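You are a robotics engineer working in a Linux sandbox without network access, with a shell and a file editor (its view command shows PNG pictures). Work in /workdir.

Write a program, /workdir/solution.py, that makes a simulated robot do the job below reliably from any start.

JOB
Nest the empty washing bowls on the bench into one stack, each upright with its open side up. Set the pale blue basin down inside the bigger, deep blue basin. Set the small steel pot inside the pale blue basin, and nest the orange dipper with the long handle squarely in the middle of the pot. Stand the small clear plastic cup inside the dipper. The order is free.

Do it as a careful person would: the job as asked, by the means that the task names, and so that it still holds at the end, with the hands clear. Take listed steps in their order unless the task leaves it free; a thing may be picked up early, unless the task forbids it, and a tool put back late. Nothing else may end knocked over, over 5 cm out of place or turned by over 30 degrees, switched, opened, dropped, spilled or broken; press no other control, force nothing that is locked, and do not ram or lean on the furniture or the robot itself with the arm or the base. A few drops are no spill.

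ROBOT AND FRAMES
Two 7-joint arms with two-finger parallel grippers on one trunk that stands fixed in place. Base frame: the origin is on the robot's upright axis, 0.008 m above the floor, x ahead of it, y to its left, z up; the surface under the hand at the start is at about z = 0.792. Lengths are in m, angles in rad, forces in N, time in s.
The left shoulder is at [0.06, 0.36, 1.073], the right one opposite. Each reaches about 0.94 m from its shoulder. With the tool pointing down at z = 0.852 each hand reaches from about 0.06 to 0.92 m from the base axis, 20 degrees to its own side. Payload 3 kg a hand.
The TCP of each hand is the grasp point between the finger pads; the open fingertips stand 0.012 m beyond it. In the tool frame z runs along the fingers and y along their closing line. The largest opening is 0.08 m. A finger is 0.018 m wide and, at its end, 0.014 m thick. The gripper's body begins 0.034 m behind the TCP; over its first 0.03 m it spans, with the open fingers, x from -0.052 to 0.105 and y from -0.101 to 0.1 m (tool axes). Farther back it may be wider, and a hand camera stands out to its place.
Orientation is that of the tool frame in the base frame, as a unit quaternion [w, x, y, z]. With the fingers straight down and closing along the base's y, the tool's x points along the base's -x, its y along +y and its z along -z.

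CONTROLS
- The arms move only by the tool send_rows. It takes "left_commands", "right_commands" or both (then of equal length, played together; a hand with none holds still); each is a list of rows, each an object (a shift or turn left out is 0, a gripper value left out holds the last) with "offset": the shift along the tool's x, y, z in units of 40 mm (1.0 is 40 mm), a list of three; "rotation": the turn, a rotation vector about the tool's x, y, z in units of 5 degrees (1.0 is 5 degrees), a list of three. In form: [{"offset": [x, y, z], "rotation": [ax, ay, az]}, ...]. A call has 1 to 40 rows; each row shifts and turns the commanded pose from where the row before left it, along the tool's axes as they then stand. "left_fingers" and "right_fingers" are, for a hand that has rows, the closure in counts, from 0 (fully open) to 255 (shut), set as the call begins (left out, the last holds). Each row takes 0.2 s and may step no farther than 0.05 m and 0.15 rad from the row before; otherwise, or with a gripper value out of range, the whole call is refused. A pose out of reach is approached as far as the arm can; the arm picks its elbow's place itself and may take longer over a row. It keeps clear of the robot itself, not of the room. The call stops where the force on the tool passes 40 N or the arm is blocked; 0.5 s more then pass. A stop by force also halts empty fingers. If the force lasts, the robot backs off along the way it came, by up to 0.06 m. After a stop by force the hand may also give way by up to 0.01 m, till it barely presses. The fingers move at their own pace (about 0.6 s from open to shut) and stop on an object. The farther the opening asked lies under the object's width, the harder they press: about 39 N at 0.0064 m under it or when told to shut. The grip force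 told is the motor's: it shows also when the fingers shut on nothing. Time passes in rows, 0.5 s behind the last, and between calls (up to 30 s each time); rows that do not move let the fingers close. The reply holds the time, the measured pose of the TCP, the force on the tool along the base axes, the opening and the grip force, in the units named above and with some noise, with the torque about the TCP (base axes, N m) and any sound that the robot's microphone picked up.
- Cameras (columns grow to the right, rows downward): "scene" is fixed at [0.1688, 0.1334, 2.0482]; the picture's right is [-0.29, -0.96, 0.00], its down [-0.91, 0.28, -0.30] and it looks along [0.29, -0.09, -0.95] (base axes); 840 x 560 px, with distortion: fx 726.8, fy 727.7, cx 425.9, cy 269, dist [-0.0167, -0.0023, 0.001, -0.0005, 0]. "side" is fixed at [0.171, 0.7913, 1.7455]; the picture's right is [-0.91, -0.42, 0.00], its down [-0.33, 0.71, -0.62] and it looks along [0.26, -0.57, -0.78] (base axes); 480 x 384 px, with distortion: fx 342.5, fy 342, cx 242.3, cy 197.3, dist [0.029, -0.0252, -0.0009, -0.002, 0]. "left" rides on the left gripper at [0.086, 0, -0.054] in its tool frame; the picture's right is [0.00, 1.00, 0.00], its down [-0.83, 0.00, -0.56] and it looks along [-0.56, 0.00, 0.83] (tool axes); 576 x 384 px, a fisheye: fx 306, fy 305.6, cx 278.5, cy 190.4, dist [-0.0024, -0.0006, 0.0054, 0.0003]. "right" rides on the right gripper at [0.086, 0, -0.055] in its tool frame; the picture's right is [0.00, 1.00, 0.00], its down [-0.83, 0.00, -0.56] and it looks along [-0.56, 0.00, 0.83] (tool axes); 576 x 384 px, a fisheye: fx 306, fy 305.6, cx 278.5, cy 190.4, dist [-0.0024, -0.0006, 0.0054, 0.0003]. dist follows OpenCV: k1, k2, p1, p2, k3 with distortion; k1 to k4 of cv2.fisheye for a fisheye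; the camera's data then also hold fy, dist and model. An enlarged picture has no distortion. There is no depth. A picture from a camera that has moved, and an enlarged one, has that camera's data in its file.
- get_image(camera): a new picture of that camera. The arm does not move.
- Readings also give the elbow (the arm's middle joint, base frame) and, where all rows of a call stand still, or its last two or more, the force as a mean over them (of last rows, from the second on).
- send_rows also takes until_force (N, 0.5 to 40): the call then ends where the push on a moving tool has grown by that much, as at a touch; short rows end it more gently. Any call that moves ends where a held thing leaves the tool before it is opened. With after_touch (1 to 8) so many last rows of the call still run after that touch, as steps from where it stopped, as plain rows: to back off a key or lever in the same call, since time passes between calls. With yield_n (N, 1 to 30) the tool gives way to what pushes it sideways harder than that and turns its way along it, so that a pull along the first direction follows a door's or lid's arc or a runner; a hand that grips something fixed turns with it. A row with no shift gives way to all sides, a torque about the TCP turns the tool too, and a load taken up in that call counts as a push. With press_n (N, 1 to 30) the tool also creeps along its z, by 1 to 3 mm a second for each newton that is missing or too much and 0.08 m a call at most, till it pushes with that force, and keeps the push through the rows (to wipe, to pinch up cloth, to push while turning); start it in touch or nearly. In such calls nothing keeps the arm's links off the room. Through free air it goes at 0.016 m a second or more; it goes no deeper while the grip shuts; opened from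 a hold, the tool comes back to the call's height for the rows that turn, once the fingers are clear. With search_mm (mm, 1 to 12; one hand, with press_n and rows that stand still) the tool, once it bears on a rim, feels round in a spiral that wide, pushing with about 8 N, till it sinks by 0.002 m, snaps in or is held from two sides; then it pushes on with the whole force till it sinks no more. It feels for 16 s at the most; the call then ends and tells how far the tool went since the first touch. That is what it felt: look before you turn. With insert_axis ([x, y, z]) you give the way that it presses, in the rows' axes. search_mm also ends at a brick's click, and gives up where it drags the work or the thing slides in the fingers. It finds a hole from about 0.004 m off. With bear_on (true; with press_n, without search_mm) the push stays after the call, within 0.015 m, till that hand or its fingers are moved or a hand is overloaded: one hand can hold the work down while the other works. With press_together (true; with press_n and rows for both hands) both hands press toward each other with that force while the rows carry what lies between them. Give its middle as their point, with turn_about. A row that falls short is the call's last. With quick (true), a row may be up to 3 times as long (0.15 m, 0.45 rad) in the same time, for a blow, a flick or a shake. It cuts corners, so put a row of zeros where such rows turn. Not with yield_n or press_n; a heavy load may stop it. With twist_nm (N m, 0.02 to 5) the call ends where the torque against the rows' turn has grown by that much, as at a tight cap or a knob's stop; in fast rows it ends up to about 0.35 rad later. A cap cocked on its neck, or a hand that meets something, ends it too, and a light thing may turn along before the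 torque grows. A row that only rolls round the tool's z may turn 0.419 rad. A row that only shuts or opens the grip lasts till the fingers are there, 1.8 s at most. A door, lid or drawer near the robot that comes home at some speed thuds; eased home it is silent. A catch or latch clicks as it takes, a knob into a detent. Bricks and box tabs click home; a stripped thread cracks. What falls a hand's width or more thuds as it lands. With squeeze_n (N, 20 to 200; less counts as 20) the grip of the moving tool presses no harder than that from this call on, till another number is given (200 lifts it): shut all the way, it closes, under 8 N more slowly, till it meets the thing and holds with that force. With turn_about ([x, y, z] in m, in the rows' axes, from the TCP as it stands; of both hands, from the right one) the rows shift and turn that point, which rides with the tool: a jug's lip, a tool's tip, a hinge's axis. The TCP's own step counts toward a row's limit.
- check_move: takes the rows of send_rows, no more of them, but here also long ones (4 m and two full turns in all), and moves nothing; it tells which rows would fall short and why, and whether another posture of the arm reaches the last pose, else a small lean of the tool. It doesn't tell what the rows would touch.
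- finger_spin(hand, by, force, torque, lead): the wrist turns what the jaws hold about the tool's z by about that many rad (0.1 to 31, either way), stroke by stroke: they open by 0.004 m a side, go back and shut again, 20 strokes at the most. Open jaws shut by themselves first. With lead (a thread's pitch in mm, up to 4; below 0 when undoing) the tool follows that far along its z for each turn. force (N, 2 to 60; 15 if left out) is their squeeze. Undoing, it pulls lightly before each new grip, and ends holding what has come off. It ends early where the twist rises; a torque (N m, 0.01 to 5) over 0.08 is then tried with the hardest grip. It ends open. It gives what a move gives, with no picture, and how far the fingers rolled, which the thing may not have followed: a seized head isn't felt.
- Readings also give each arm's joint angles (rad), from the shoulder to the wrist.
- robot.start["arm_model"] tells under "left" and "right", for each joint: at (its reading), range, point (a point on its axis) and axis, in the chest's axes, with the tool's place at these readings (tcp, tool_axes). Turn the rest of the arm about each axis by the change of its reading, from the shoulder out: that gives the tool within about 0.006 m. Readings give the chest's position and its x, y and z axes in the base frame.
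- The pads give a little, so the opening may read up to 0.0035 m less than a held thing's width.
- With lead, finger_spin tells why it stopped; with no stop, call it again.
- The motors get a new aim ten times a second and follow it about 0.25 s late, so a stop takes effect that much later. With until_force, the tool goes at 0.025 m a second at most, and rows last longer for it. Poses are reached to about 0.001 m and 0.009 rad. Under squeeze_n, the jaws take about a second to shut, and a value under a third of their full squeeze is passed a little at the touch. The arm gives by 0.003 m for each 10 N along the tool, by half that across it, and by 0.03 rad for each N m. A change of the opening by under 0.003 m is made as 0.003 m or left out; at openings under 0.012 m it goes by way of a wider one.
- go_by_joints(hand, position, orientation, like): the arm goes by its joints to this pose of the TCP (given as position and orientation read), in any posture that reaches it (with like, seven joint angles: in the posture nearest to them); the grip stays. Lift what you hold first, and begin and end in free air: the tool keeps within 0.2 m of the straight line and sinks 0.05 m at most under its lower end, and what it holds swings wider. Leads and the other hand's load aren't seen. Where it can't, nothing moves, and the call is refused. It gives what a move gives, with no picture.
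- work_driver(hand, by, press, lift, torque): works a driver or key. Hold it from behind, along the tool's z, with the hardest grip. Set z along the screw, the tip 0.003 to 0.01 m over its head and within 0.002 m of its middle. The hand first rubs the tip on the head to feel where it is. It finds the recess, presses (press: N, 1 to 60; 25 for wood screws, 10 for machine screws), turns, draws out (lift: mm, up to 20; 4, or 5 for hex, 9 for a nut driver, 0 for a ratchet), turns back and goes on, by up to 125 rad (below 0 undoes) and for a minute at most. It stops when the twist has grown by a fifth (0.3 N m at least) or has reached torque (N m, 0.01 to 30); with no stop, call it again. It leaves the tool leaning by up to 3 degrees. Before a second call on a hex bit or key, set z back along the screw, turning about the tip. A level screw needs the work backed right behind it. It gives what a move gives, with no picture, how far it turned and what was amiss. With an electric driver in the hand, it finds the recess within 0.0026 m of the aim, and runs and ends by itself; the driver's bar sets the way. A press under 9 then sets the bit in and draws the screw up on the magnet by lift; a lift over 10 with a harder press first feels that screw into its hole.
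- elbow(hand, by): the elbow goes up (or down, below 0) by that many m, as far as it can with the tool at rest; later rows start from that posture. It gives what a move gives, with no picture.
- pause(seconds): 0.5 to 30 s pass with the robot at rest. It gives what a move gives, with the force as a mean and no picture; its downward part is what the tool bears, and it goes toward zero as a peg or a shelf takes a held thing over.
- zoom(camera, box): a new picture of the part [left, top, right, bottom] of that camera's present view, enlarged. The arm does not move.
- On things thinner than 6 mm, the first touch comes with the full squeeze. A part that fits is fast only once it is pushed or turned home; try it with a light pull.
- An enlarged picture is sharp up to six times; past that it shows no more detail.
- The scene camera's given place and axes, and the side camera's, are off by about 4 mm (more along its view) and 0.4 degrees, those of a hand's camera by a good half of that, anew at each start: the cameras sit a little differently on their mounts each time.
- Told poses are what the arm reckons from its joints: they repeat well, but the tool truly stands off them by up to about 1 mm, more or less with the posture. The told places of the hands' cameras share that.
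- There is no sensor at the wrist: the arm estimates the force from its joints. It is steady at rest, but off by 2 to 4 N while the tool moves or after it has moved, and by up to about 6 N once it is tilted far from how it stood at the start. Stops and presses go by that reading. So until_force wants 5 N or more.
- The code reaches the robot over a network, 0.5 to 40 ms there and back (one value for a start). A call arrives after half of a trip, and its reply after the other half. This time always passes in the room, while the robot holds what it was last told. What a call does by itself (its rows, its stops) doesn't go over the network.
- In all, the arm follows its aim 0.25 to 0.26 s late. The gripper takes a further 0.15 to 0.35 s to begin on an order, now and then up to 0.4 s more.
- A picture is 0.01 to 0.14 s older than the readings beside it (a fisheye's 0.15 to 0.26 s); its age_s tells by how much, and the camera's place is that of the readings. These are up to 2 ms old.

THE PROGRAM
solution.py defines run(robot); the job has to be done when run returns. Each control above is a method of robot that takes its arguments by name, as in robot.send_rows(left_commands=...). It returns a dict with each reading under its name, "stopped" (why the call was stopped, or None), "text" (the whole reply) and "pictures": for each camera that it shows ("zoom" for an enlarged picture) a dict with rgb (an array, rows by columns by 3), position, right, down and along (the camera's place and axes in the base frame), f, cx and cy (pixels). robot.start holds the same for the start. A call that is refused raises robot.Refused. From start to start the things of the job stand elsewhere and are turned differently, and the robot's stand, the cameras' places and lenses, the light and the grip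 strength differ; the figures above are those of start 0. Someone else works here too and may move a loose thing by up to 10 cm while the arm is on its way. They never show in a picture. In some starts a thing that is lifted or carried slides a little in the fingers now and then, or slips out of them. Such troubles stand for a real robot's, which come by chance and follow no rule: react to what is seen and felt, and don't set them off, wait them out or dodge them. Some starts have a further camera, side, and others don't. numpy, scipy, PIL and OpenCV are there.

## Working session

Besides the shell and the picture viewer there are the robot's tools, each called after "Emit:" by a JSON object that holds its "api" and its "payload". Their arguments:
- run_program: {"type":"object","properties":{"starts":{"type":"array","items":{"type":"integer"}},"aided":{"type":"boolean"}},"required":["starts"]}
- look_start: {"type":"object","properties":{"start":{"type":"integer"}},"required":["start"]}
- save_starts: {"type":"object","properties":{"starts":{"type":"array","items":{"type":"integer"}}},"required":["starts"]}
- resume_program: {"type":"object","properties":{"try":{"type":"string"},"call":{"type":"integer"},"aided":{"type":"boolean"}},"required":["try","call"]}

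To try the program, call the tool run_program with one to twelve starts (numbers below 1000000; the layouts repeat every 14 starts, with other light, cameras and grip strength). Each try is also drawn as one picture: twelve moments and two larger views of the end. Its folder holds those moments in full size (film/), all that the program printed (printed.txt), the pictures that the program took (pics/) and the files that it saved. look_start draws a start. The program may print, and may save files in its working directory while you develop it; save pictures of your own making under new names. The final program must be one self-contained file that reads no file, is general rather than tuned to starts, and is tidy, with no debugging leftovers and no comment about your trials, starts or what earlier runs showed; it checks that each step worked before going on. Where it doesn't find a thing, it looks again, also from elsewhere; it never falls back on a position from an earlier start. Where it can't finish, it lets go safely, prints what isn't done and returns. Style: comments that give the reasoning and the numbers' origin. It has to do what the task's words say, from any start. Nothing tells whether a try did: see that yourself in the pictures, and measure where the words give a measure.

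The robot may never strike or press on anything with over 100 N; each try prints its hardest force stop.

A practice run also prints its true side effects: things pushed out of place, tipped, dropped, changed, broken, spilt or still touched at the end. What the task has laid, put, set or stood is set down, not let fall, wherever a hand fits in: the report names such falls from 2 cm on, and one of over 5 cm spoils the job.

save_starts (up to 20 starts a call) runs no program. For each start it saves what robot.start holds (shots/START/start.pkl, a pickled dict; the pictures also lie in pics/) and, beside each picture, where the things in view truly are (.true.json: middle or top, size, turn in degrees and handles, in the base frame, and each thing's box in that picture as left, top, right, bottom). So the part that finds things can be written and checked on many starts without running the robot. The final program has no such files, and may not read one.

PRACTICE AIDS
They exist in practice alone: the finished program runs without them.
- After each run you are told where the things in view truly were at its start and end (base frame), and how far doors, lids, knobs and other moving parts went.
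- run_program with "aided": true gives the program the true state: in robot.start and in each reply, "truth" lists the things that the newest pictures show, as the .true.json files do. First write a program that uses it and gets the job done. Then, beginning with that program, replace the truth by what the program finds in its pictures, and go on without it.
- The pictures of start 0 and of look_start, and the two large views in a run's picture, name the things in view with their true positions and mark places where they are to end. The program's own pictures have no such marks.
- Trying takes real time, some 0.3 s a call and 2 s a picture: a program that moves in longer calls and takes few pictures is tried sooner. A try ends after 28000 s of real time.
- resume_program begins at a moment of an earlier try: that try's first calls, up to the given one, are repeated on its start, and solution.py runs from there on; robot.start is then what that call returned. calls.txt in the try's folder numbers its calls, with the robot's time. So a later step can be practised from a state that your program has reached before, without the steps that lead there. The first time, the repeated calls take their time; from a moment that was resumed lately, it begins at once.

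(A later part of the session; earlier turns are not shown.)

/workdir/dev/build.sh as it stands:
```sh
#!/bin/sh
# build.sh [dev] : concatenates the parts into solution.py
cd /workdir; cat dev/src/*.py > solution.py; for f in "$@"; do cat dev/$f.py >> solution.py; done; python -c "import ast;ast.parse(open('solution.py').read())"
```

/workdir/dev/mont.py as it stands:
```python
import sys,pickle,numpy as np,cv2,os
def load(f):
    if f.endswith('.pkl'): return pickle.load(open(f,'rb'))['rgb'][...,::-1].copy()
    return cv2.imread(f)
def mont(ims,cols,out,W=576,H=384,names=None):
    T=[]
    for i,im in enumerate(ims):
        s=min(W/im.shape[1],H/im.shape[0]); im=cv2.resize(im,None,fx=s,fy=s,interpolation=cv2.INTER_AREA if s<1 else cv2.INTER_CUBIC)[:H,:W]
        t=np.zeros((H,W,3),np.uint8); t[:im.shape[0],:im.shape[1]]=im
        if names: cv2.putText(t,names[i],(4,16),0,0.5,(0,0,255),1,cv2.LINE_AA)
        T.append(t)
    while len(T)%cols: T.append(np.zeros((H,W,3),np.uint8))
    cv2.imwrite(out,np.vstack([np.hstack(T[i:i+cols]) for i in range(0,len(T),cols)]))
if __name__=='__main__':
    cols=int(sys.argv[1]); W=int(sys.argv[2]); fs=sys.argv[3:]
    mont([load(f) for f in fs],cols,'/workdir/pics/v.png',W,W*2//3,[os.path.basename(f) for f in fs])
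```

```bash
cd /workdir && cat dev/src/06*.py; cat dev/wrap.py dev/drop.py
```

```text
# ---------------------------------------------------------------------------------------------
# The job
# ---------------------------------------------------------------------------------------------

LOOKING = DOWN @ turn(y=15 * DEG)  # the hand camera then looks nearly straight down

# Where each hand looks from (ahead, to its own side, over the bench); the second round is for
# what the first did not show.
VIEWPOINTS = (((0.45, 0.55, 0.385), (0.45, 0.15, 0.385)),
              ((0.36, 0.78, 0.32), (0.62, 0.38, 0.30), (0.36, 0.05, 0.32)))

# Each round trip winds a shoulder on a little, until the arm would lose its reach. So it always
# waits in the same posture: first joint at mid-range, elbow up. The arms mirror each other.
REST_JOINTS = [0.0, -0.7, -0.7, 2.3, 0.0, 1.3, -1.7]

MAX_STEPS = 50  # the job takes 9 when nothing goes wrong, righting a fallen cup 6 more


@dataclass(eq=False)
class Load:
    """A bowl in a hand; hold is the tool's pose in the bowl's frame."""
    arm: Arm
    shape: Shape
    hold: np.ndarray
    aims: tuple
    tries: int = 0


class Job:
    def __init__(self, robot):
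        self.mishaps = (Setback, robot.Refused)
        self.arms = [Arm(robot, "left"), Arm(robot, "right")]
        self.scene = Scene()
        self.planner = Planner(self.scene, self.arms)
        self.load = None
        self.set_down = set()  # the bowls that a hand has lowered into the stack

    # Getting about. One arm works at a time, while the other waits at its side.

    def rise(self, arm):
        high = self.planner.high(arm.pose)
        if arm.pose[2, 3] < high[2, 3] - 0.01:
            arm.move(high, pace=NEAR_PACE)

    def travel(self, arm, pose):
        self.rise(arm)
        arm.move(pose)

    def park(self, arm):
        """Wait at the side, with the camera looking across the bench."""
        pose = (shift(0.36, 0.58 * arm.outward, self.scene.bench + 0.35)
                @ turn(z=-70 * DEG * arm.outward) @ DOWN @ turn(y=-25 * DEG))
        if not np.allclose(arm.pose, pose, atol=0.02):
            self.travel(arm, pose)
            arm.settle(REST_JOINTS)

    def other(self, arm):
        return self.arms[1 - self.arms.index(arm)]

    def make_way_for(self, arm):
        self.park(self.other(arm))

    # Looking

    def look_from(self, arm, poses):
        self.make_way_for(arm)
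        views = []
        for pose in poses:
            self.travel(arm, pose)
            if arm.opening < 0.06:
                arm.set_jaws(WIDE_OPEN)  # shut fingers stand in the middle of the view
            views.append(arm.look())
        if arm.mount_error.any():
            return views
        arm.mount_error = mount_error(views)
        return [View(view.picture, view.tool, view.opening, arm.mount_error) for view in views]

    def look_at(self, arm, place, sides=(-0.08, 0.08)):
        """Views from either side of a place, far enough apart to show depth and tilt."""
        away = level(place - arm.shoulder)
        facing = shift(*arm.shoulder) @ turn(z=heading(away))
        reach = np.clip(length(away), 0.35, 0.63)
        poses = facing @ shift(reach, np.array(sides)) @ LOOKING
        return self.look_from(arm, self.planner.high(poses))

    def survey(self):
        """Find every bowl, from further viewpoints if the first ones don't show it."""
        scene, views, missing = self.scene, [], ORDER
        for viewpoints in VIEWPOINTS:
            x, y, z = np.transpose(viewpoints)
            for arm in self.arms:
                views += self.look_from(arm, shift(x, arm.outward * y, scene.bench + z) @ LOOKING)
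            # What was lost is most likely near where it was lost; the rest may stand anywhere.
            for means in ((self.confirm, self.look_for, scene.find) if scene.first_seen
                          else (scene.find, self.look_for)):
                missing = [shape for shape in missing if not means(shape, views)]
            if not missing:
                return

    def confirm(self, shape, views):
        """Whether a bowl still is about where it was. If it isn't, it counts as lost."""
        scene = self.scene
        # Under the dipper the pot is hidden, and the dipper's outline would pass for the pot's.
        hidden = (shape is POT and POT in self.set_down
                  and (DIPPER not in scene.bowls or self.is_in_big(DIPPER)))
        if shape in scene.bowls and not hidden and not scene.track(shape, views):
            scene.lose(shape)
        return shape in scene.bowls

    def look_for(self, shape, views):
        """Look closely where a bowl was last seen, then where it seems to lie.

        Gives whether it is found. Among so many poses, chance fits come up to the fair mark.
        """
        if shape not in self.scene.last_seen:
            return False
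        bowl = self.scene.last_seen[shape]
        for _ in range(3):
            place = bowl.middle
            views = views + self.look_at(self.planner.nearest_arm(place), place, (-0.12, 0, 0.12))
            bowl = self.scene.search_fallen(shape, views)
            if length(level(bowl.middle - place)) < 0.1:
                break
        found = bowl.match > (FAIR + GOOD) / 2
        if found:
            self.scene.accept(bowl)
        return found

    def look_at_load(self):
        """Measure how the bowl hangs in the fingers; gives the views and whether it has slid."""
        scene, load = self.scene, self.load
        guess = replace(scene.bowls[load.shape], pose=load.arm.pose @ inverse(load.hold))
        scene.bowls[load.shape] = guess
        if not load.arm.holds_something():
            self.load = None
            scene.lose(load.shape)
            raise Setback(f"the {load.shape.name} is not in the fingers")
        tool, views = load.arm.pose, [load.arm.look()]
        if load.shape is PALE:  # it overfills its own hand's picture and hides the big basin
            views.append(self.other(load.arm).look())
        matcher = Matcher(load.shape, views, scene.others(load.shape))
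        # Between the pads it can shift and turn a little, but hardly move along the closing line.
        spread = np.array([0.002, 0.0005, 0.003, 0.05, 0.05, 0.06, 0])
        bowl = matcher.refine(guess, spread, COARSE, tool)
        if bowl.match < FAIR:
            bowl = matcher.refine(guess, 4 * spread, (20, *COARSE), tool)
        if bowl.match < FAIR:
            load.aims = (STAND, LAY)  # not knowing how it hangs, take it anew
            return views, True
        scene.bowls[load.shape] = bowl
        load.hold = inverse(bowl.pose) @ tool
        return views, bowl.pose[:3, 2] @ guess.pose[:3, 2] < np.cos(8 * DEG)

    # Picking and putting

    def pick(self, shape, aims):
        """Take a bowl in a grip that also serves its aim; gives False if there is none."""
        high, bowl = self.planner.high, self.scene.bowls[shape]
        sunk = shape is PALE and self.is_nested(shape)
        rolls = [LOWERING[-1][2] / DEG] if sunk else [0, 12, 24]
        grips = clasps(bowl) if shape is CUP else pinches(bowl, rolls)
        for arm, hold, pick, put in self.planner.ways_to_pick(bowl, grips, aims):
            self.make_way_for(arm)
            if arm.reaches(high(pick @ HOVER), pick, high(pick), high(put), put):
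                break
        else:
            return False
        self.reach_for(arm, shape, inverse(bowl.pose) @ pick)
        self.set_down.discard(shape)
        self.load = Load(arm, shape, hold, aims)
        if sunk:
            self.raise_near_side()
        self.grip(afresh=not sunk)
        arm.move(shift(*self.way_out(self.scene.bowls[shape])) @ arm.pose, pace=NEAR_PACE)
        return True

    def reach_for(self, arm, shape, grip):
        """Bring the open jaws to a grip, measuring the bowl anew on the way."""
        bowls = self.scene.bowls
        planned = bowls[shape].pose @ grip
        arm.set_jaws(HANDLING[shape].gap)
        self.travel(arm, self.planner.high(planned @ HOVER))
        views = []
        for _ in ("from high up", "from close by"):
            views.append(arm.look())
            self.scene.track(shape, views)
            pose = bowls[shape].pose @ grip
            if length((pose - planned)[:3, 3]) > 0.015:
                raise Setback(f"the {shape.name} has been moved")
            arm.move(pose @ HOVER, pace=NEAR_PACE)
        if not self.scene.shows(shape, views[-1]):  # it may have been moved between the views
            raise Setback(f"the {shape.name} is not where it was")
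        if arm.feel(pose) and length((pose - arm.pose)[:3, 3]) > SLACK:
            arm.move(pose @ HOVER, pace=NEAR_PACE)
            raise Setback(f"the hand met something on its way to the {shape.name}")

    def grip(self, afresh):
        arm, bowl = self.load.arm, self.scene.bowls[self.load.shape]
        how = HANDLING[bowl.shape]
        arm.set_jaws(0, how.squeeze)
        # Jaws that stay wider than the wall is thick sit on a crease between its flat sides, where
        # the wide basin's weight can twist it out. The middle of a side is about 7 degrees on.
        if afresh and bowl.shape is PALE and is_upright(bowl) and arm.opening > 1.1 * WALL:
            arm.set_jaws(how.gap)
            arm.feel(bowl.pose @ turn(z=7 * DEG) @ inverse(bowl.pose) @ arm.pose)
            arm.set_jaws(0, how.squeeze)
        if arm.holds_something():
            self.scene.last_seen.pop(bowl.shape, None)

    def roll(self, bowl, stages):
        """Take the pale basin, which rests on its far foot edge, through stages of LOWERING."""
        arm, hold = self.load.arm, self.load.hold
        arm.set_jaws(0, 20)  # lightly, so that the rim can turn between the pads
        arm.move(*(bowl.pose @ tipped(bowl, hold, *stage) for stage in stages), pace=0.006)

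    def raise_near_side(self):
        """Out of the big basin, the pale one comes the way that it goes in."""
        big, pale, how = self.scene.bowls[BIG], self.scene.bowls[PALE], HANDLING[PALE]
        centred = replace(pale, pose=shift(*level(big.place - pale.place)) @ pale.pose)
        self.roll(centred, [*LOWERING[::-1], (how.tip, how.aside)])

    def way_out(self, bowl):
        """The first short lift, which also draws a bowl out from under the big basin's rim."""
        big = self.scene.bowls[BIG]
        if self.is_in_big(bowl.shape):
            return 0.03 * UP
        nearest = length(level(apply(bowl.pose, bowl.skin()) - big.place)).min()
        overlap = big.scale * (BIG.rim + BIG.lip) + 0.012 - nearest
        return 0.03 * UP + max(overlap, 0) * unit(level(bowl.middle - big.place))

    def carry(self, end):
        """Take the load to above the end pose, no higher than it takes to clear every rim.

        It passes 6 cm over the bench and 3.5 cm over a bowl, and climbs on a ramp before one.
        """
        scene, load = self.scene, self.load
        poses = np.array([load.arm.pose] + load.arm.line(load.arm.pose, end))
        points = apply(poses, np.concatenate([apply(inverse(load.hold), scene.bowls[load.shape].skin()),
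                                              hand_points(load.arm.opening)]))
        ground = scene.bench + 0.06
        for other in scene.others(load.shape):
            skin = apply(other.pose, other.skin())
            beside = length(level(points - other.middle)) - length(level(skin - other.middle)).max()
            ground = np.maximum(ground, skin[:, 2].max() + 0.035 - 1.5 * np.maximum(beside - 0.04, 0))
        load.arm.move(*(shift(z=(ground - points[..., 2]).max(1)) @ poses))

    def put(self):
        """Set the load into the stack or, if it can't go there as it is held, on the bench."""
        scene, planner, load = self.scene, self.planner, self.load
        arm, shape, how = load.arm, load.shape, HANDLING[load.shape]
        load.tries += 1
        if load.tries > 3:
            load.aims = (STAND, LAY)
        self.look_at_load()
        for aim, goal, end in planner.ways_to_put(arm, scene.bowls[shape], load.hold, load.aims):
            if load.tries < 6 and arm.reaches(planner.high(arm.pose), planner.high(end), end):
                break
        else:
            self.let_go()
            raise Setback(f"no place for the {shape.name} is within reach")
        self.carry(planner.goals(scene.bowls[shape], aim)[goal] @ load.hold)

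        # One picture shows both the load and the bowl beneath, so the camera's errors cancel.
        for close_by in (False, True):
            views, slid = self.look_at_load()
            if aim == NEST and slid:
                raise Setback(f"the {shape.name} has slid in the fingers")
            if aim == NEST and not scene.track(beneath(shape), views) and not close_by:
                raise Setback(f"the {beneath(shape).name} is not in sight")
            end = planner.tools(scene.bowls[shape], load.hold[None], aim)[goal, 0]
            arm.move(shift(z=0.06) @ end, pace=NEAR_PACE)

        # The cameras tell the height to some 4 mm, so the last bit goes by touch.
        arm.feel(shift(z=-0.008) @ end)
        if not arm.holds_something() or aim == NEST and arm.pose[2, 3] > end[2, 3] + 0.012:
            raise Setback(f"the {shape.name} did not get down to its place")
        bowl = replace(scene.bowls[shape], pose=planner.goals(scene.bowls[shape], aim)[goal], match=0)
        if aim == NEST and shape is PALE:
            self.roll(bowl, LOWERING)
        arm.release(how.stack_gap if aim == NEST else how.gap)
        self.load, scene.bowls[shape] = None, bowl
        if aim == NEST:
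            self.set_down.add(shape)
        else:
            arm.move(arm.pose @ HOVER, pace=NEAR_PACE)
        self.check_put(arm, bowl, aim)

    def check_put(self, arm, bowl, aim):
        """Measure where the bowl has come to stand, and those in the stack beneath it."""
        views = self.look_at(arm, bowl.middle)
        for shape in ORDER[:ORDER.index(bowl.shape) + 1] if aim == NEST else [bowl.shape]:
            if not self.confirm(shape, views):
                raise Setback(f"the {shape.name} is not where it was put")

    def let_go(self):
        """Lower the load where it is, until it touches, and open the jaws."""
        load, self.load = self.load, None
        self.scene.lose(load.shape)
        load.arm.feel(at_height(load.arm.pose, self.scene.bench + 0.015))
        load.arm.release(HANDLING[load.shape].gap)

    # Deciding

    def is_in_big(self, shape):
        bowls = self.scene.bowls
        if shape not in bowls:
            return False
        x, y, z = bowls[BIG].local(bowls[shape].middle[None])[0]
        return np.hypot(x, y) < BIG.radius_at(z)

    def is_nested(self, shape):
        bowl, under = (self.scene.bowls.get(each) for each in (shape, beneath(shape)))
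        if bowl is None or under is None:
            return False
        offset, (least, most) = bowl.place - under.place, HANDLING[shape].offsets
        return (is_upright(bowl) and offset[2] < FLOOR + 0.015
                and least <= length(level(offset)) <= most)

    def undone(self):
        """The lowest bowl that is not yet in its place, and all that belong above it."""
        return list(itertools.dropwhile(
            lambda shape: shape in self.set_down and self.is_nested(shape), ORDER[1:]))

    def pick_next(self):
        """Pick what brings the stack on; gives False if nothing does."""
        undone = self.undone()
        if not undone or not {BIG, undone[0]} <= self.scene.bowls.keys():
            return False
        # What has fallen into the stack comes out first. Where the hand can't get at it, the
        # stack is taken down from the top until it can.
        inside = [shape for shape in (CUP, DIPPER, POT) if self.is_in_big(shape)]
        strays = set(inside) & set(undone)
        for shape in inside if strays else undone[:1]:
            is_next = shape is undone[0] and strays <= {shape}
            if self.pick(shape, (NEST, STAND, LAY) if is_next else (STAND, LAY)):
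                return True
            if is_next and self.is_nested(shape):  # it slipped into place, where no hand fits
                self.set_down.add(shape)
                return True
        return False

    def work(self):
        unsure = True
        for _ in range(MAX_STEPS):
            try:
                if self.load:
                    self.put()
                elif unsure:
                    self.survey()
                    unsure = False
                elif not self.pick_next():
                    return
            except self.mishaps as mishap:
                print(f"Looking again: {mishap}")
                unsure = True

    def withdraw(self):
        """Leave both hands empty and clear of the work."""
        for arm in self.arms:
            try:
                if self.load and self.load.arm is arm:
                    self.let_go()
                self.park(arm)
            except self.mishaps as mishap:
                print(f"Not done: the {arm.side} hand is not clear: {mishap}")


def run(robot):
    job = Job(robot)
    job.work()
    job.withdraw()
    for shape in job.undone():
        print(f"Not done: the {shape.name} is not nested in the {beneath(shape).name}.")


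# ---- development wrapper: logs against the truth, saves the views ----
import pickle, time, contextlib, traceback, sys
def tilt_of(pose): return np.arccos(np.clip(pose[2, 2], -1, 1))
_N={BIG:'big blue basin',PALE:'pale blue basin',POT:'steel pot',DIPPER:'orange water dipper',CUP:'clear dosing cup'}
class _Spy:
    def __init__(s,r):
        s.r=r; s.Refused=r.Refused; s.T={}; s.n=0; s.state=None; s.start=s.note(r.start)
    def note(s,o):
        for t in o.get('truth') or []: s.T[t['name']]=t
        if 'left_position' in o: s.state={k:v for k,v in o.items() if k not in('pictures','truth','text','arm_model')}
        return o
    def send_rows(s,**k):
        s.n+=1; o=s.note(s.r.send_rows(**k)); h='left' if 'left_commands' in k else 'right'
        print(f"#{s.n} t{o['clock']} {h[0]} n{len(k[h+'_commands'])}",{a:b for a,b in k.items() if 'commands' not in a} or '',np.round(o[h+'_position'],3),'F',o[h+'_wrist_force'],'op',o[h+'_opening'],o[h+'_grasp_force'],('STOP '+o['stopped'][:110]) if o['stopped'] else '','J',np.round(o[h+'_joint angles'][:3],1))
        return o
    def check_move(s,**k):
        s.n+=1; o=s.note(s.r.check_move(**k)); print(f'#{s.n} check',o['text'][:200]); return o
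    def get_image(s,camera):
        s.n+=1; o=s.note(s.r.get_image(camera=camera))
        p=dict(o['pictures'][camera]); p.pop('rgb')
        pickle.dump(dict(p,truth=dict(s.T),state=s.state,camera=camera,n=s.n),open(f'v{s.n:03d}.pkl','wb')); print(f'#{s.n} pic',camera); return o
    def __getattr__(s,name):
        def f(**k):
            s.n+=1; o=s.note(getattr(s.r,name)(**k)); print(f'#{s.n}',name,o[k['hand']+'_joint angles']); return o
        return f
def _err(b):
    if b is None: return 'none'
    t=_spy.T.get(_N[b.shape]); s=f"{b.shape.name[:6]} at {np.round(b.place,3)} tilt {tilt_of(b.pose)/DEG:.1f} s {b.scale:.3f} m {b.match:.2f}"
    if t:
        c=apply(b.pose,np.array([[0.053 if b.shape.handle else 0,0,t['size'][2]/2]]))[0]
        s+=f" | err {np.round((c-t['centre'])*1000,1)} truetilt {t['tilt']}"
    return s
def _hook(cls,name,show):
    f=getattr(cls,name)
    def g(self,*a,**k):
        t0=time.process_time()
        try: r=f(self,*a,**k)
        except Setback as e: print('   ',name,'SETBACK',e); raise
        print('   ',name,show(self,r,*a),f'({time.process_time()-t0:.1f}s)'); return r
    setattr(cls,name,g)
_hook(Scene,'find',lambda s,r,sh,*a:_err(s.bowls.get(sh))+f' bench {s.bench:.4f}')
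_hook(Scene,'track',lambda s,r,sh,*a:_err(s.bowls.get(sh))+('' if r else ' UNSEEN'))
_hook(Scene,'shows',lambda s,r,sh,v:f'{sh.name} {Matcher(sh,[v],s.others(sh)).rate(s.bowls[sh].pose[None],s.bowls[sh].scale,3)[0]:.2f}')
_hook(Matcher,'search',lambda s,r,*a:'   '+_err(r))
_hook(Job,'look_at_load',lambda s,r,*a:_err(s.scene.bowls[s.load.shape])+f' tcp r,z {np.hypot(*s.load.hold[:2,3]):.4f} {s.load.hold[2,3]:.4f}')
_hook(Scene,'search_fallen',lambda s,r,sh,*a:_err(r))
_reach0=Job.reach_for
def _reach(self,arm,shape,grip):
    b=self.scene.bowls[shape]; P=b.pose@grip
    print(f"    PICK {shape.name} {arm.side} az {heading(P[:3,3]-b.place)/DEG:.0f} z {np.round(P[:3,2],2)} x {np.round(P[:3,0],2)} rel {np.round(grip[:3,2],2)}")
    return _reach0(self,arm,shape,grip)
Job.reach_for=_reach
_cp0=Job.check_put
def _cp(self,arm,bowl,aim):
    print(('Looking ' if aim!=NEST else '    ')+'PUT',bowl.shape.name,aim); return _cp0(self,arm,bowl,aim)
Job.check_put=_cp
_lal0=Job.look_at_load; _PEND=[]
def _lal(self):
    sh=self.load.shape
    try: return _lal0(self)
    except Setback: _PEND.append(sh); raise
Job.look_at_load=_lal
_survey0=Job.survey
def _survey(self):
    _survey0(self)
    while _PEND:
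        sh=_PEND.pop(); t=_spy.T.get(_N[sh]); b=_spy.T.get(_N[BIG]); f=self.scene.bowls.get(sh)
        if t: print(f"Looking #{_spy.n} FELL {sh.name.split()[-1]} tilt {t['tilt']} r {np.hypot(*np.subtract(t['centre'],b['centre'])[:2]):.2f} up {t['centre'][2]-b['foot_top_z'][0]:.2f}", f"m {f.match:.2f} "+_err(f).split('|')[1].split('true')[0] if f else 'UNSEEN')
        else: print(f"Looking #{_spy.n} FELL",_err(f))
Job.survey=_survey
_run=run
def run(robot):
    global _spy
    np.set_printoptions(suppress=True)
    _spy=_Spy(robot)
    with open('log.txt','w') as f, contextlib.redirect_stdout(f):
        try: _run(_spy)
        except Exception: traceback.print_exc(file=f); print('Not done: CRASH')
    L=[l.strip().replace('Looking again: the ','').replace('Looking ','').replace('hand did not arrive: stopped in row','')[:100].split('; the commanded')[0] for l in open('log.txt') if l.startswith(('Looking','Not done')) and 'forced' not in l and 'not in the fingers' not in l and 'left the tool' not in l]
    print(' | '.join(L if len(L)<16 else L[:12]+['...']+L[-3:]))


# ---- development only: imitates slips at random rows while chosen things are carried ----
import zlib
MAX_STEPS=90
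_DROP=dict(left={PALE:1},pending=None)
_send0=Arm._send; _init0=Job.__init__
def _init(self,robot):
    _init0(self,robot); _DROP['g']=np.random.default_rng(zlib.crc32(robot.start['pictures']['left']['rgb'].tobytes()))
Job.__init__=_init
_carry0=Job.carry
def _carry(self,end):
    sh=self.load.shape
    if _DROP['left'].get(sh) and length(level(end[:3,3]-self.scene.bowls[BIG].place))<0.2:
        _DROP['left'][sh]-=1; _DROP['armed']=_DROP['g'].uniform(0.8,1.15); _DROP['shape']=sh
    _carry0(self,end)
Job.carry=_carry
def _send(self,rows,**k):
    if _DROP.get('armed') is None: return _send0(self,rows,**k)
    if _DROP['armed']>1: _DROP['armed']=(_DROP['armed']-1)*6; return _send0(self,rows,**k)
    n=max(0,int(_DROP['armed']*(len(rows)-3))); _DROP['armed']=None
    if n: _send0(self,rows[:n],**k)
    _send0(self,rows[n:n+4],squeeze_n=200,**{self.side+'_fingers':round(255*(1-min(0.08,self.opening+(0.024 if _DROP['shape'] is PALE else 0.013))/0.08))})
    self.set_jaws(0)
    return 'forced'
Arm._send=_send
```

```bash
cd /workdir && dev/build.sh wrap drop && echo ok && cat dev/lg.sh dev/low.sh
```

```text
ok
#!/bin/sh
# lg.sh RUN FROM TO
awk -v a="$2" -v b="$3" '/^#/{n=substr($1,2)+0} n>=a&&n<=b' /workdir/runs/$1/log.txt | grep -v " pic " | sed "s/'squeeze_n'/sq/; s/'until_force'/uf/; s/'left_fingers'/f/; s/'right_fingers'/f/; s/the force on the tool changed.*/TOUCH/; s/  */ /g" | cut -c1-160
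#!/bin/sh
for r in /workdir/runs/$1_*; do echo -n "${r##*start}: "; grep -A18 -m1 "PICK pale" $r/log.txt | grep -m1 look_at_load | sed 's/.*truetilt//; s/(.*//; s/tcp r,z//' | tr '\n' ' '; grep -A2 -m1 "'squeeze_n': 20, '[a-z]*_fingers': 255" $r/log.txt | tail -2 | sed 's/.* F /F /; s/ J.*//' | cut -c1-70| tr '\n' ' '; echo; done
```

Emit:
{"api": "run_program", "payload": {"starts": [33,5,52,57], "aided": true}}

```text
start 33: the program ran to its end; ended at 784 s after 362 calls; force stops 0; side effects: none; picture: runs/038_start33/film.png
truly, at the start (base frame, m): pale blue basin middle [0.593, -0.322, 0.874], turned -96.0 degrees; big blue basin middle [0.615, 0.148, 0.897], turned -96.0 degrees; steel pot middle [0.391, -0.149, 0.834], turned -96.0 degrees; orange water dipper middle [0.359, -0.43, 0.854], turned -96.0 degrees; clear dosing cup middle [0.558, 0.479, 0.843], turned -52.0 degrees; green spout cap middle [0.799, -0.476, 1.039], turned -106.0 degrees
truly, at the end (base frame, m): pale blue basin middle [0.626, 0.147, 0.878], turned -141.0 degrees; big blue basin middle [0.612, 0.151, 0.897], turned -97.0 degrees; steel pot middle [0.647, 0.163, 0.842], turned -92.0 degrees; orange water dipper middle [0.612, 0.125, 0.866], turned -132.0 degrees; clear dosing cup middle [0.648, 0.164, 0.859], turned -53.0 degrees; sponge middle [0.513, -0.766, 0.824]
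truly, parts that move: spray bottle trigger turns from 0 (shut) to 20 (open) degrees: -0 at the start, -0 to -0 on the way, -0 at the end; green bench drawer slides from 0 (shut) to 330 (open) mm: 0 at the start, 0 to 0 on the way, 0 at the end; yellow bench drawer slides from 0 (shut) to 330 (open) mm: 0 at the start, 0 to 0 on the way, 0 at the end
#49 FELL basin tilt 0 r 0.00 up 0.07 m 0.76  err [ 0.9 -0.5  1.7] | #82 FELL basin tilt 0 r 0.03 up 0.07 m 0.76  err [ 0.7 -0.4  1.6] | #115 FELL basin tilt 0 r 0.02 up 0.07 m 0.76  err [ 1.1 -0.6  1.8] | #150 FELL basin tilt 0 r 0.03 up 0.07 m 0.76  err [ 0.6 -0.1  1.6] | #189 FELL basin tilt 0 r 0.02 up 0.07 m 0.72  err [ 1.6 -0.1  1.4] | #228 FELL basin tilt 60 r 0.11 up 0.13 m 0.75  err [-0.9 -0.   0.8] | orange dipper is not where it was

start 5: the program ran to its end; ended at 333 s after 178 calls; force stops 0; side effects: none; picture: runs/038_start5/film.png
truly, at the start (base frame, m): pale blue basin middle [0.593, -0.322, 0.874], turned -96.0 degrees; big blue basin middle [0.615, 0.148, 0.897], turned -96.0 degrees; steel pot middle [0.391, -0.149, 0.834], turned -96.0 degrees; orange water dipper middle [0.359, -0.43, 0.854], turned -96.0 degrees; clear dosing cup middle [0.558, 0.479, 0.843], turned -52.0 degrees
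truly, at the end (base frame, m): pale blue basin middle [0.621, 0.147, 0.878], turned -68.0 degrees; big blue basin middle [0.615, 0.148, 0.897], turned -96.0 degrees; steel pot middle [0.642, 0.163, 0.842], turned -84.0 degrees; orange water dipper middle [0.598, 0.136, 0.866], turned -145.0 degrees; clear dosing cup middle [0.642, 0.168, 0.859], turned -48.0 degrees; sponge middle [0.513, -0.766, 0.824]
truly, parts that move: green bench drawer slides from 0 (shut) to 330 (open) mm: 0 at the start, 0 to 0 on the way, 0 at the end
left hand did not arrive: it fell short | clear cup is not where it was

start 52: the program ran to its end; ended at 1835 s after 854 calls; force stops 0; side effects: none; picture: runs/038_start52/film.png
truly, at the start (base frame, m): pale blue basin middle [0.603, -0.115, 0.864], turned -86.0 degrees; big blue basin middle [0.542, 0.352, 0.887], turned -86.0 degrees; steel pot middle [0.374, 0.02, 0.824], turned -86.0 degrees; orange water dipper middle [0.393, -0.263, 0.844], turned -86.0 degrees; clear dosing cup middle [0.325, 0.711, 0.833], turned 15.0 degrees; green spout cap middle [0.834, -0.23, 1.029], turned -96.0 degrees
truly, at the end (base frame, m): pale blue basin middle [0.529, 0.342, 0.868], turned 23.0 degrees; big blue basin middle [0.534, 0.345, 0.887], turned -86.0 degrees; steel pot middle [0.544, 0.361, 0.832], turned -54.0 degrees; orange water dipper middle [0.522, 0.313, 0.856], turned -112.0 degrees; clear dosing cup middle [0.54, 0.363, 0.849], turned 17.0 degrees; crumpled tissue middle [0.518, 0.749, 0.804], its own corners [[0.529, 0.697, 0.822], [0.514, 0.674, 0.798], [0.518, 0.823, 0.798], [0.525, 0.82, 0.824]], 29% lying open; sponge middle [0.603, -0.566, 0.814]
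truly, parts that move: spray bottle trigger turns from 0 (shut) to 20 (open) degrees: -0 at the start, -0 to -0 on the way, -0 at the end; green bench drawer slides from 0 (shut) to 330 (open) mm: 0 at the start, 0 to 0 on the way, 0 at the end; yellow bench drawer slides from 0 (shut) to 330 (open) mm: 0 at the start, 0 to 0 on the way, 0 at the end
#49 FELL basin tilt 0 r 0.00 up 0.07 m 0.77  err [ 0.1 -0.5  3.5] | pale blue basin has slid in the fingers | left hand did not arrive: it fell short | left hand did not arrive: it fell short | left hand did not arrive: it fell short | left hand did not arrive: it fell short | again: no place for the pale blue basin is within reach | #145 FELL basin tilt 0 r 0.03 up 0.07 m 0.76  err [ 0.5 -0.7  3.4] | #184 FELL basin tilt 0 r 0.01 up 0.07 m 0.75  err [ 0.6 -0.2  3.3] | #217 FELL basin tilt 0 r 0.02 up 0.07 m 0.76  err [ 1.2 -0.7  3.2] | #258 FELL basin tilt 0 r 0.03 up 0.07 m 0.74  err [0.4 0.1 3. ] | #293 FELL basin tilt 0 r 0.02 up 0.07 m 0.76  err [ 1.  -0.   3.1] | ... | left hand did not arrive: it fell short | again: no place for the pale blue basin is within reach | #745 FELL basin tilt 56 r 0.11 up 0.13 m 0.72  err [-1.9  0.6  4.1]

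start 57: the program ran to its end; ended at 381 s after 208 calls; force stops 0; side effects: none; picture: runs/038_start57/film.png
truly, at the start (base frame, m): pale blue basin middle [0.65, -0.328, 0.868], turned -95.0 degrees; big blue basin middle [0.737, 0.189, 0.891], turned -4.0 degrees; steel pot middle [0.445, -0.158, 0.828], turned -95.0 degrees; orange water dipper middle [0.419, -0.44, 0.848], turned -95.0 degrees; clear dosing cup middle [0.64, 0.562, 0.837], turned 118.0 degrees; green spout cap middle [0.859, -0.478, 1.033], turned -105.0 degrees
truly, at the end (base frame, m): pale blue basin middle [0.744, 0.195, 0.872], turned -88.0 degrees; big blue basin middle [0.737, 0.189, 0.891], turned -4.0 degrees; steel pot middle [0.766, 0.211, 0.836], turned -96.0 degrees; orange water dipper middle [0.73, 0.172, 0.86], turned -131.0 degrees; clear dosing cup middle [0.765, 0.213, 0.853], turned 117.0 degrees; sponge middle [0.579, -0.773, 0.818]
truly, parts that move: spray bottle trigger turns from 0 (shut) to 20 (open) degrees: -0 at the start, -0 to -0 on the way, -0 at the end
PUT pale blue basin stand | PUT orange dipper stand
```

```bash
cd /workdir && dev/lg.sh 038_start33 30 120
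```

```text
#30 t61.6 l n4 {sq: 200, f: 255} [0.457 0.107 1.119] F [-0.7, 0.3, 2.3] op 0.0 22.3 J [ 0.2 -0.4 0.4]
Looking again: the left hand did not arrive: forced
 look_at_load SETBACK the pale blue basin is not in the fingers
Looking again: the pale blue basin is not in the fingers
#31 t65.4 l n16 [0.448 0.55 1.196] F [-0.3, -0.7, 0.7] op 0.0 22.8 J [-0.3 -0.2 -0.1]
#32 t67.5 l n4 {sq: 200, f: 0} [0.448 0.55 1.196] F [-0.4, -0.7, 0.7] op 0.08 0.0 J [-0.3 -0.2 -0.1]
#34 t70.9 l n14 [0.451 0.15 1.195] F [-0.7, 0.1, -1.4] op 0.08 0.1 J [-0. -0.2 0.4]
#36 t74.7 l n16 [0.362 0.58 1.159] F [-0.3, 0.8, 1.7] op 0.08 0.1 J [ 0.1 -0.7 -0.7]
#37 go_by_joints [0.059, -0.672, -0.714, 2.342, 0.014, 1.422, -1.747]
#38 t79.1 r n16 [ 0.45 -0.55 1.194] F [0.0, -0.7, -1.4] op 0.08 0.1 J [-0.2 -0.2 -0.2]
#40 t82.5 r n14 [ 0.451 -0.15 1.196] F [3.2, 0.2, 0.0] op 0.08 0.0 J [ 0.1 -0.2 0.3]
 search big bl at [0.612 0.146 0.808] tilt 0.0 s 1.001 m 0.43 | err [-0.7 -1.1 -0.4] truetilt 0 (0.5s)
 track big bl at [0.616 0.147 0.811] tilt 0.0 s 1.001 m 0.79 | err [2.6 0.4 2.5] truetilt 0 (1.2s)
 track steel at [ 0.392 -0.15 0.805] tilt 0.0 s 0.991 m 0.71 | err [ 0.6 -1.3 -2.7] truetilt 0 (0.6s)
 track orange at [ 0.366 -0.379 0.809] tilt 0.0 s 0.992 m 0.74 | err [ 1.4 -2. 0.5] truetilt 0 (0.7s)
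 track clear at [0.56 0.479 0.808] tilt 0.0 s 0.986 m 0.67 | err [ 1.9 -0.2 -0.4] truetilt 0 (0.6s)
#42 t89.4 r n16 [ 0.358 -0.58 1.158] F [2.0, -0.5, -0.4] op 0.08 0.0 J [ 0.2 -0.8 -0.8]
#43 go_by_joints [0.04, -0.686, -0.702, 2.358, 0.012, 1.414, -1.737]
#44 t94.7 l n19 [0.572 0.034 1.089] F [-0.1, -0.2, 1.2] op 0.08 0.2 J [0.3 0.4 0.3]
#46 t96.5 l n6 [0.615 0.146 1.09 ] F [-1.1, -0.3, 1.8] op 0.08 0.0 J [0.2 0.3 0.3]
#48 t98.3 l n6 [0.657 0.259 1.089] F [0.0, -1.0, 1.0] op 0.08 0.1 J [0. 0.3 0.2]
 search pale b at [0.613 0.149 0.814] tilt 0.2 s 0.995 m 0.76 | err [ 0.8 -0.8 1.4] truetilt 0 (7.2s)
 search pale b at [0.613 0.15 0.814] tilt 0.3 s 0.995 m 0.76 | err [ 0.8 -0.7 1.5] truetilt 0 (7.2s)
 search_fallen pale b at [0.613 0.149 0.814] tilt 0.0 s 0.995 m 0.76 | err [ 0.9 -0.5 1.7] truetilt 0 (17.0s)
Looking #49 FELL basin tilt 0 r 0.00 up 0.07 m 0.76 err [ 0.9 -0.5 1.7] 
#50 check every row is in reach
 PICK pale blue basin left az -22 z [ 0.43 -0.17 -0.89] x [ 0.38 0.93 -0. ] rel [-0. -0.46 -0.89]
#51 t117.9 l n4 {sq: 200, f: 89} [0.657 0.259 1.089] F [-0.1, -1.0, 1.0] op 0.052 0.1 J [0. 0.3 0.2]
#52 t122.0 l n18 [0.747 0.095 1.091] F [-1.6, -0.8, 2.8] op 0.052 0.1 J [-0. 0.4 0.5]
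 track pale b at [0.611 0.148 0.812] tilt 0.0 s 0.995 m 0.74 | err [-0.6 -2.2 -0.1] truetilt 0 (0.2s)
#54 t125.0 l n11 [0.746 0.093 0.964] F [-1.6, -1.9, 2.3] op 0.052 0.0 J [0. 0.5 0.4]
 track pale b at [0.612 0.148 0.813] tilt 0.0 s 0.995 m 0.72 | err [-0.3 -1.8 0.5] truetilt 0 (0.3s)
#56 t126.6 l n3 [0.746 0.093 0.965] F [-1.3, -2.1, 2.3] op 0.052 0.1 J [0. 0.5 0.4]
 shows pale blue basin 0.65 (0.0s)
#57 t129.7 l n13 {uf: 6} [0.767 0.085 0.922] F [-1.7, -0.8, 5.4] op 0.052 0.5 J [0.1 0.7 0.3]
#58 t132.2 l n4 {sq: 20, f: 255} [0.766 0.085 0.922] F [0.1, -1.9, 6.3] op 0.0418 15.9 J [0.1 0.7 0.3]
#59 t134.1 l n18 [0.754 0.092 0.939] F [-1.5, 0.6, 1.1] op 0.0218 14.0 STOP stopped in row 7 (left hand): the held thing left the tool; the commanded pose is no
Looking again: the left hand did not arrive: stopped in row 7 (left hand): the held thing left the tool; the commanded pose is now the measured one
 look_at_load pale b at [0.707 0.111 0.752] tilt 41.7 s 0.995 m 0.72 | err [ 64.4 -30.5 -77.3] truetilt 0 tcp r,z 0.1629 0.1054 (0.6s)
#62 check every row is in reach
#63 t136.2 l n37 [0.754 0.092 1.092] F [-0.4, -0.2, 1.7] op 0.0 22.4 STOP stopped in row 5 (left hand): the held thing left the tool; the commanded pose is now 
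Looking again: the left hand did not arrive: stopped in row 5 (left hand): the held thing left the tool; the commanded pose is now the measured one
 look_at_load SETBACK the pale blue basin is not in the fingers
Looking again: the pale blue basin is not in the fingers
#64 t140.6 l n19 [0.45 0.55 1.194] F [0.0, 0.8, 0.0] op 0.0 22.7 J [-0.4 -0.2 -0. ]
#65 t142.5 l n4 {sq: 200, f: 0} [0.45 0.55 1.194] F [0.1, 0.7, 0.1] op 0.0799 0.0 J [-0.4 -0.2 -0. ]
#67 t145.9 l n14 [0.45 0.149 1.193] F [0.2, -0.6, 1.6] op 0.0799 0.1 J [-0.1 -0.2 0.5]
#69 t149.7 l n16 [0.361 0.582 1.161] F [-0.7, -1.0, 2.9] op 0.0799 0.0 J [ 0. -0.7 -0.7]
#70 go_by_joints [0.023, -0.654, -0.686, 2.337, 0.031, 1.424, -1.766]
#71 t154.1 r n16 [ 0.45 -0.551 1.194] F [0.3, -0.1, -1.6] op 0.08 0.2 J [-0.2 -0.2 -0.2]
#73 t157.5 r n14 [ 0.45 -0.15 1.193] F [2.3, -0.7, -0.4] op 0.08 0.1 J [ 0.1 -0.2 0.3]
 search big bl at [0.613 0.146 0.809] tilt 0.0 s 1.001 m 0.53 | err [ 0.2 -0.9 0.8] truetilt 0 (0.6s)
 track big bl at [0.616 0.147 0.811] tilt 0.0 s 1.001 m 0.79 | err [2.6 0.4 2.5] truetilt 0 (1.2s)
 track steel at [ 0.391 -0.15 0.806] tilt 0.0 s 0.991 m 0.70 | err [ 0.5 -1. -2.3] truetilt 0 (0.6s)
 track orange at [ 0.366 -0.379 0.809] tilt 0.0 s 0.992 m 0.73 | err [ 1.3 -1.6 0.9] truetilt 0 (0.7s)
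 track clear at [0.56 0.479 0.807] tilt 0.0 s 0.986 m 0.67 | err [ 1.9 -0.3 -1. ] truetilt 0 (0.6s)
#75 t164.4 r n16 [ 0.36 -0.58 1.159] F [1.8, -0.6, -0.4] op 0.08 0.1 J [ 0.2 -0.8 -0.8]
#76 go_by_joints [0.052, -0.67, -0.709, 2.342, 0.012, 1.424, -1.749]
#77 t169.7 l n19 [0.571 0.034 1.09 ] F [-1.4, 0.9, 0.8] op 0.0799 0.1 J [0.3 0.4 0.4]
#79 t171.5 l n6 [0.615 0.146 1.09 ] F [0.8, -0.6, 0.8] op 0.0799 0.2 J [0.1 0.3 0.3]
#81 t173.3 l n6 [0.658 0.258 1.089] F [-0.5, -0.4, 0.0] op 0.0799 0.1 J [0. 0.3 0.2]
 search pale b at [0.641 0.142 0.814] tilt 0.3 s 0.995 m 0.76 | err [ 0.3 -0.5 1.4] truetilt 0 (7.4s)
 search pale b at [0.641 0.142 0.814] tilt 0.3 s 0.995 m 0.76 | err [ 0.3 -0.6 1.4] truetilt 0 (7.4s)
 search_fallen pale b at [0.641 0.142 0.814] tilt 0.0 s 0.995 m 0.76 | err [ 0.7 -0.4 1.6] truetilt 0 (17.1s)
Looking #82 FELL basin tilt 0 r 0.03 up 0.07 m 0.76 err [ 0.7 -0.4 1.6] 
#83 check every row is in reach
 PICK pale blue basin left az 173 z [-0.46 0.05 -0.89] x [ 0.11 0.99 -0. ] rel [-0.44 0.12 -0.89]
#84 t192.3 l n4 {sq: 200, f: 89} [0.658 0.258 1.089] F [-0.5, -0.4, -0.1] op 0.0518 0.0 J [0. 0.3 0.2]
#85 t195.8 l n15 [0.497 0.158 1.09 ] F [0.0, -0.8, 0.2] op 0.0518 0.0 J [0. 0.1 0.4]
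 track pale b at [0.641 0.141 0.816] tilt 0.0 s 0.995 m 0.66 | err [ 0.7 -1.1 3. ] truetilt 0 (0.2s)
#87 t198.8 l n11 [0.497 0.158 0.968] F [-0.3, 0.2, -0.1] op 0.0518 0.0 J [0. 0.2 0.4]
 track pale b at [0.641 0.141 0.815] tilt 0.0 s 0.995 m 0.66 | err [ 0.9 -0.5 2.2] truetilt 0 (0.3s)
#89 t200.3 l n3 [0.497 0.158 0.967] F [-0.6, 0.3, -0.1] op 0.0518 0.1 J [0. 0.2 0.4]
 shows pale blue basin 0.67 (0.0s)
#90 t203.5 l n13 {uf: 6} [0.474 0.161 0.923] F [0.1, -0.3, 2.2] op 0.0518 0.0 J [0. 0.2 0.4]
#91 t205.9 l n4 {sq: 20, f: 255} [0.474 0.16 0.924] F [0.3, 0.8, 1.9] op 0.0412 17.3 J [0. 0.2 0.4]
#92 t207.9 l n18 [0.468 0.164 0.941] F [-1.2, 0.1, -0.5] op 0.0236 17.1 STOP stopped in row 7 (left hand): the held thing left the tool; the commanded pose is n
Looking again: the left hand did not arrive: stopped in row 7 (left hand): the held thing left the tool; the commanded pose is now the measured one
 look_at_load pale b at [0.519 0.158 0.754] tilt 41.6 s 0.995 m 0.66 | err [-67.9 24.3 -76.2] truetilt 1 tcp r,z 0.1629 0.1054 (0.6s)
#95 check every row is in reach
#96 t210.8 l n38 [0.467 0.164 1.241] F [-2.0, 0.3, 0.3] op 0.0 22.9 STOP stopped in row 10 (left hand): the held thing left the tool; the commanded pose is now 
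Looking again: the left hand did not arrive: stopped in row 10 (left hand): the held thing left the tool; the commanded pose is now the measured one
 look_at_load SETBACK the pale blue basin is not in the fingers
Looking again: the pale blue basin is not in the fingers
#97 t214.8 l n17 [0.45 0.55 1.195] F [-0.4, -1.4, 0.6] op 0.0 22.9 J [-0.4 -0.2 0. ]
#98 t216.9 l n4 {sq: 200, f: 0} [0.45 0.55 1.195] F [-0.2, -1.6, 0.5] op 0.08 0.0 J [-0.4 -0.2 0. ]
#100 t220.3 l n14 [0.451 0.15 1.196] F [-1.8, 0.1, 0.5] op 0.08 0.1 J [-0.1 -0.3 0.5]
#102 t224.1 l n16 [0.359 0.58 1.16 ] F [-1.1, -0.8, 2.5] op 0.08 0.0 J [-0. -0.6 -0.6]
#103 go_by_joints [-0.026, -0.639, -0.649, 2.342, 0.054, 1.428, -1.785]
#104 t228.5 r n16 [ 0.45 -0.55 1.194] F [0.4, -1.2, -0.2] op 0.08 0.0 J [-0.2 -0.2 -0.2]
#106 t231.9 r n14 [ 0.45 -0.149 1.194] F [0.4, -2.0, -0.8] op 0.08 0.1 J [ 0.1 -0.2 0.3]
 search big bl at [0.609 0.146 0.809] tilt 0.0 s 1.001 m 0.51 | err [-0.7 -0.6 0.5] truetilt 0 (0.6s)
 track big bl at [0.616 0.147 0.811] tilt 0.0 s 1.001 m 0.79 | err [5.6 0.4 2.5] truetilt 0 (1.2s)
 track steel at [ 0.392 -0.15 0.806] tilt 0.0 s 0.991 m 0.71 | err [ 0.5 -0.7 -2.3] truetilt 0 (0.7s)
 track orange at [ 0.366 -0.379 0.808] tilt 0.0 s 0.992 m 0.74 | err [ 1.4 -1.7 0.2] truetilt 0 (0.8s)
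 track clear at [0.559 0.479 0.808] tilt 0.0 s 0.986 m 0.67 | err [ 1.3 -0. 0.2] truetilt 0 (0.6s)
#108 t239.0 r n16 [ 0.36 -0.58 1.159] F [0.1, -0.4, -0.3] op 0.08 0.0 J [ 0.2 -0.8 -0.8]
#109 go_by_joints [0.052, -0.67, -0.707, 2.34, 0.012, 1.428, -1.745]
#110 t244.2 l n19 [0.571 0.034 1.09 ] F [-0.2, 1.0, -0.2] op 0.08 0.0 J [0.2 0.4 0.4]
#112 t246.0 l n6 [0.615 0.146 1.089] F [-1.0, -0.2, 1.6] op 0.08 0.1 J [0.1 0.3 0.3]
#114 t247.8 l n6 [0.658 0.258 1.09 ] F [-0.6, -0.6, 0.2] op 0.08 0.1 J [-0. 0.3 0.3]
 search pale b at [0.635 0.147 0.814] tilt 0.3 s 0.995 m 0.76 | err [ 0.8 -0.7 1.6] truetilt 0 (7.3s)
 search pale b at [0.635 0.147 0.814] tilt 0.3 s 0.995 m 0.76 | err [ 0.9 -0.8 1.5] truetilt 0 (7.4s)
 search_fallen pale b at [0.635 0.147 0.814] tilt 0.0 s 0.995 m 0.76 | err [ 1.1 -0.6 1.8] truetilt 0 (17.0s)
Looking #115 FELL basin tilt 0 r 0.02 up 0.07 m 0.76 err [ 1.1 -0.6 1.8] 
#116 check every row is in reach
 PICK pale blue basin left az 179 z [-0.46 0.01 -0.89] x [ 0.03 1. -0. ] rel [ 0. -0.46 -0.89]
#117 t266.8 l n4 {sq: 200, f: 89} [0.658 0.258 1.09 ] F [-0.6, -0.7, 0.2] op 0.052 0.0 J [-0. 0.3 0.3]
#118 t270.3 l n15 [0.491 0.151 1.089] F [0.8, -1.1, -1.0] op 0.052 0.0 J [-0. 0.1 0.4]
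 track pale b at [0.635 0.147 0.815] tilt 0.0 s 0.995 m 0.69 | err [ 1.1 -1. 2.9] truetilt 0 (0.2s)
#120 t273.3 l n11 [0.49 0.15 0.968] F [-0.8, 0.5, -0.3] op 0.052 0.1 J [-0. 0.2 0.4]
```

```bash
cd /workdir && cat dev/t20.py; cat dev/sub.py; sed -n 1,60p dev/ds.py
```

```text
from ds import *
np.set_printoptions(suppress=True,precision=3,linewidth=200)
for run in('036_start5','036_start52','036_start33'):
    V=runviews(run); T=V[[k for k in V.ns if k<52][-1]].truth
    B=[truebowl(T,s) for s in ORDER]; j=fakejob(B,B[0].place[2]); b=replace(B[1],pose=shift(*B[1].place)); P=j.planner
    g=pinches(b,[53]); k=np.where(g.costs==g.costs.min())[0][:24:2]; picks=b.pose@g.picks[k]; hand=hand_points(.044)
    print(run,b.place-B[0].place, heading(picks[:,:3,3]-b.place)/DEG)
    for z in(0,-.02,-.05): print(z,'big',room(picks@shift(z=z),hand,[B[0]]),'self',room(picks[:1]@shift(z=z-.004),hand,[b]))
def sub(f,a,b):
    p='/workdir/dev/'+(f if '/' in f or not f[0].isdigit() else 'src/'+f); s=open(p).read(); assert s.count(a)==1,(f,a,s.count(a)); open(p,'w').write(s.replace(a,b))
def cut(f,a,z,b):
    "replace from marker a up to (not including) marker z (None: the end)"
    p='/workdir/dev/'+(f if '/' in f or not f[0].isdigit() else 'src/'+f); s=open(p).read(); assert s.count(a)==1,(f,a,s.count(a)); i=s.index(a); j=s.index(z,i+1) if z else len(s); open(p,'w').write(s[:i]+b+s[j:])
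import glob,pickle,time,sys,os
import numpy as np,cv2
exec(''.join(open(f).read() for f in sorted(glob.glob('/workdir/dev/src/*.py'))))
from mont import mont
def tilt_of(pose): return np.arccos(np.clip(pose[2, 2], -1, 1))
NAMES={BIG:'big blue basin',PALE:'pale blue basin',POT:'steel pot',DIPPER:'orange water dipper',CUP:'clear dosing cup'}
def tool_of(st,h):
    q=st[h+'_orientation']; T=shift(*st[h+'_position']); T[:3,:3]=Rotation.from_quat([*q[1:],q[0]]).as_matrix(); return T
def loadview(f,mount=None):
    p=pickle.load(open(f,'rb')); st=p['state']
    h=min(('left','right'),key=lambda h:np.linalg.norm(np.array(st[h+'_position'])-p['position']))
    v=View(p,tool_of(st,h),st[h+'_opening'],mount[h] if mount else (0,0,0)); v.hand=h; v.truth=p.get('truth'); v.tool=tool_of(st,h); return v
def truebowl(T,shape):
    t=T[NAMES[shape]]; c=np.array(t['centre']); c[2]-=t['size'][2]/2
    P=shift(*c)@turn(z=t['yaw']*DEG)
    if shape.handle: P=P@shift(-0.053)
    return Bowl(shape,P)
def overlay(v,bowls,s=2,mask=True):
    im=v.picture['rgb'][...,::-1].copy()
    if mask: im[~v.open_view]//=2
    im=cv2.resize(im,None,fx=s,fy=s,interpolation=cv2.INTER_CUBIC)
    for b in bowls:
        P,_,vis=outline(b.shape,b.local(v.eye[None]),48)
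        W=apply(b.pose,P[0]*b.scale)[vis[0]]
        for u in np.stack(v.pixels(W),-1):
            if np.all(np.abs(u)<5000): cv2.circle(im,tuple(np.round((u+.5)*s-.5).astype(int).tolist()),2,(0,0,255),-1)
    return im

def startviews(d):
    import json,re
    out={}
    for h in('left','right'):
        p=json.load(open(f'{d}/pics/000_{h}.json')); p['rgb']=cv2.imread(f'{d}/pics/000_{h}.png')[...,::-1]
        out[h]=p
    return out

def centre_of(b,T):
    t=T[NAMES[b.shape]]; return apply(b.pose,np.array([[0.053 if b.shape.handle else 0,0,t['size'][2]/2]]))[0]
def cerr(b,T):
    t=T[NAMES[b.shape]]
    return f"{b.shape.name[:6]} err {np.round((centre_of(b,T)-t['centre'])*1000,1)} tilt {tilt_of(b.pose)/DEG:.1f}/{t['tilt']} s {b.scale:.3f} m {b.match:.2f}"

def runviews(d):
    if not os.path.isdir(d): d='/workdir/runs/'+d
    pn=[f for f in sorted(glob.glob(d+'/pics/*.png')) if not os.path.basename(f).startswith('000')]
    P=[]
    for f,g in zip(sorted(glob.glob(d+'/v*.pkl')),pn):
        p=pickle.load(open(f,'rb')); p['rgb']=np.ascontiguousarray(cv2.imread(g)[...,::-1]); P.append(p)
    def mk(p,m=(0,0,0)):
        h=p['camera']; v=View(p,tool_of(p['state'],h),p['state'][h+'_opening'],m); v.truth=p['truth']; v.hand=h; return v
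    M={h:mount_error([mk(p) for p in [p for p in P if p['camera']==h][:2]]) for h in('left','right')}
    class D(dict):
        def __missing__(s,n): s[n]=mk([p for p in P if p['n']==n][0],M[[p for p in P if p['n']==n][0]['camera']]); return s[n]
    out=D(); out.ns=[p['n'] for p in P]; out.M=M
    return out

class FakeRobot:
    class Refused(Exception): pass
    def __init__(s): s.start=pickle.load(open('/workdir/shots/0/start.pkl','rb'))
    def check_move(s,**k): return {'text':'ok'}
```

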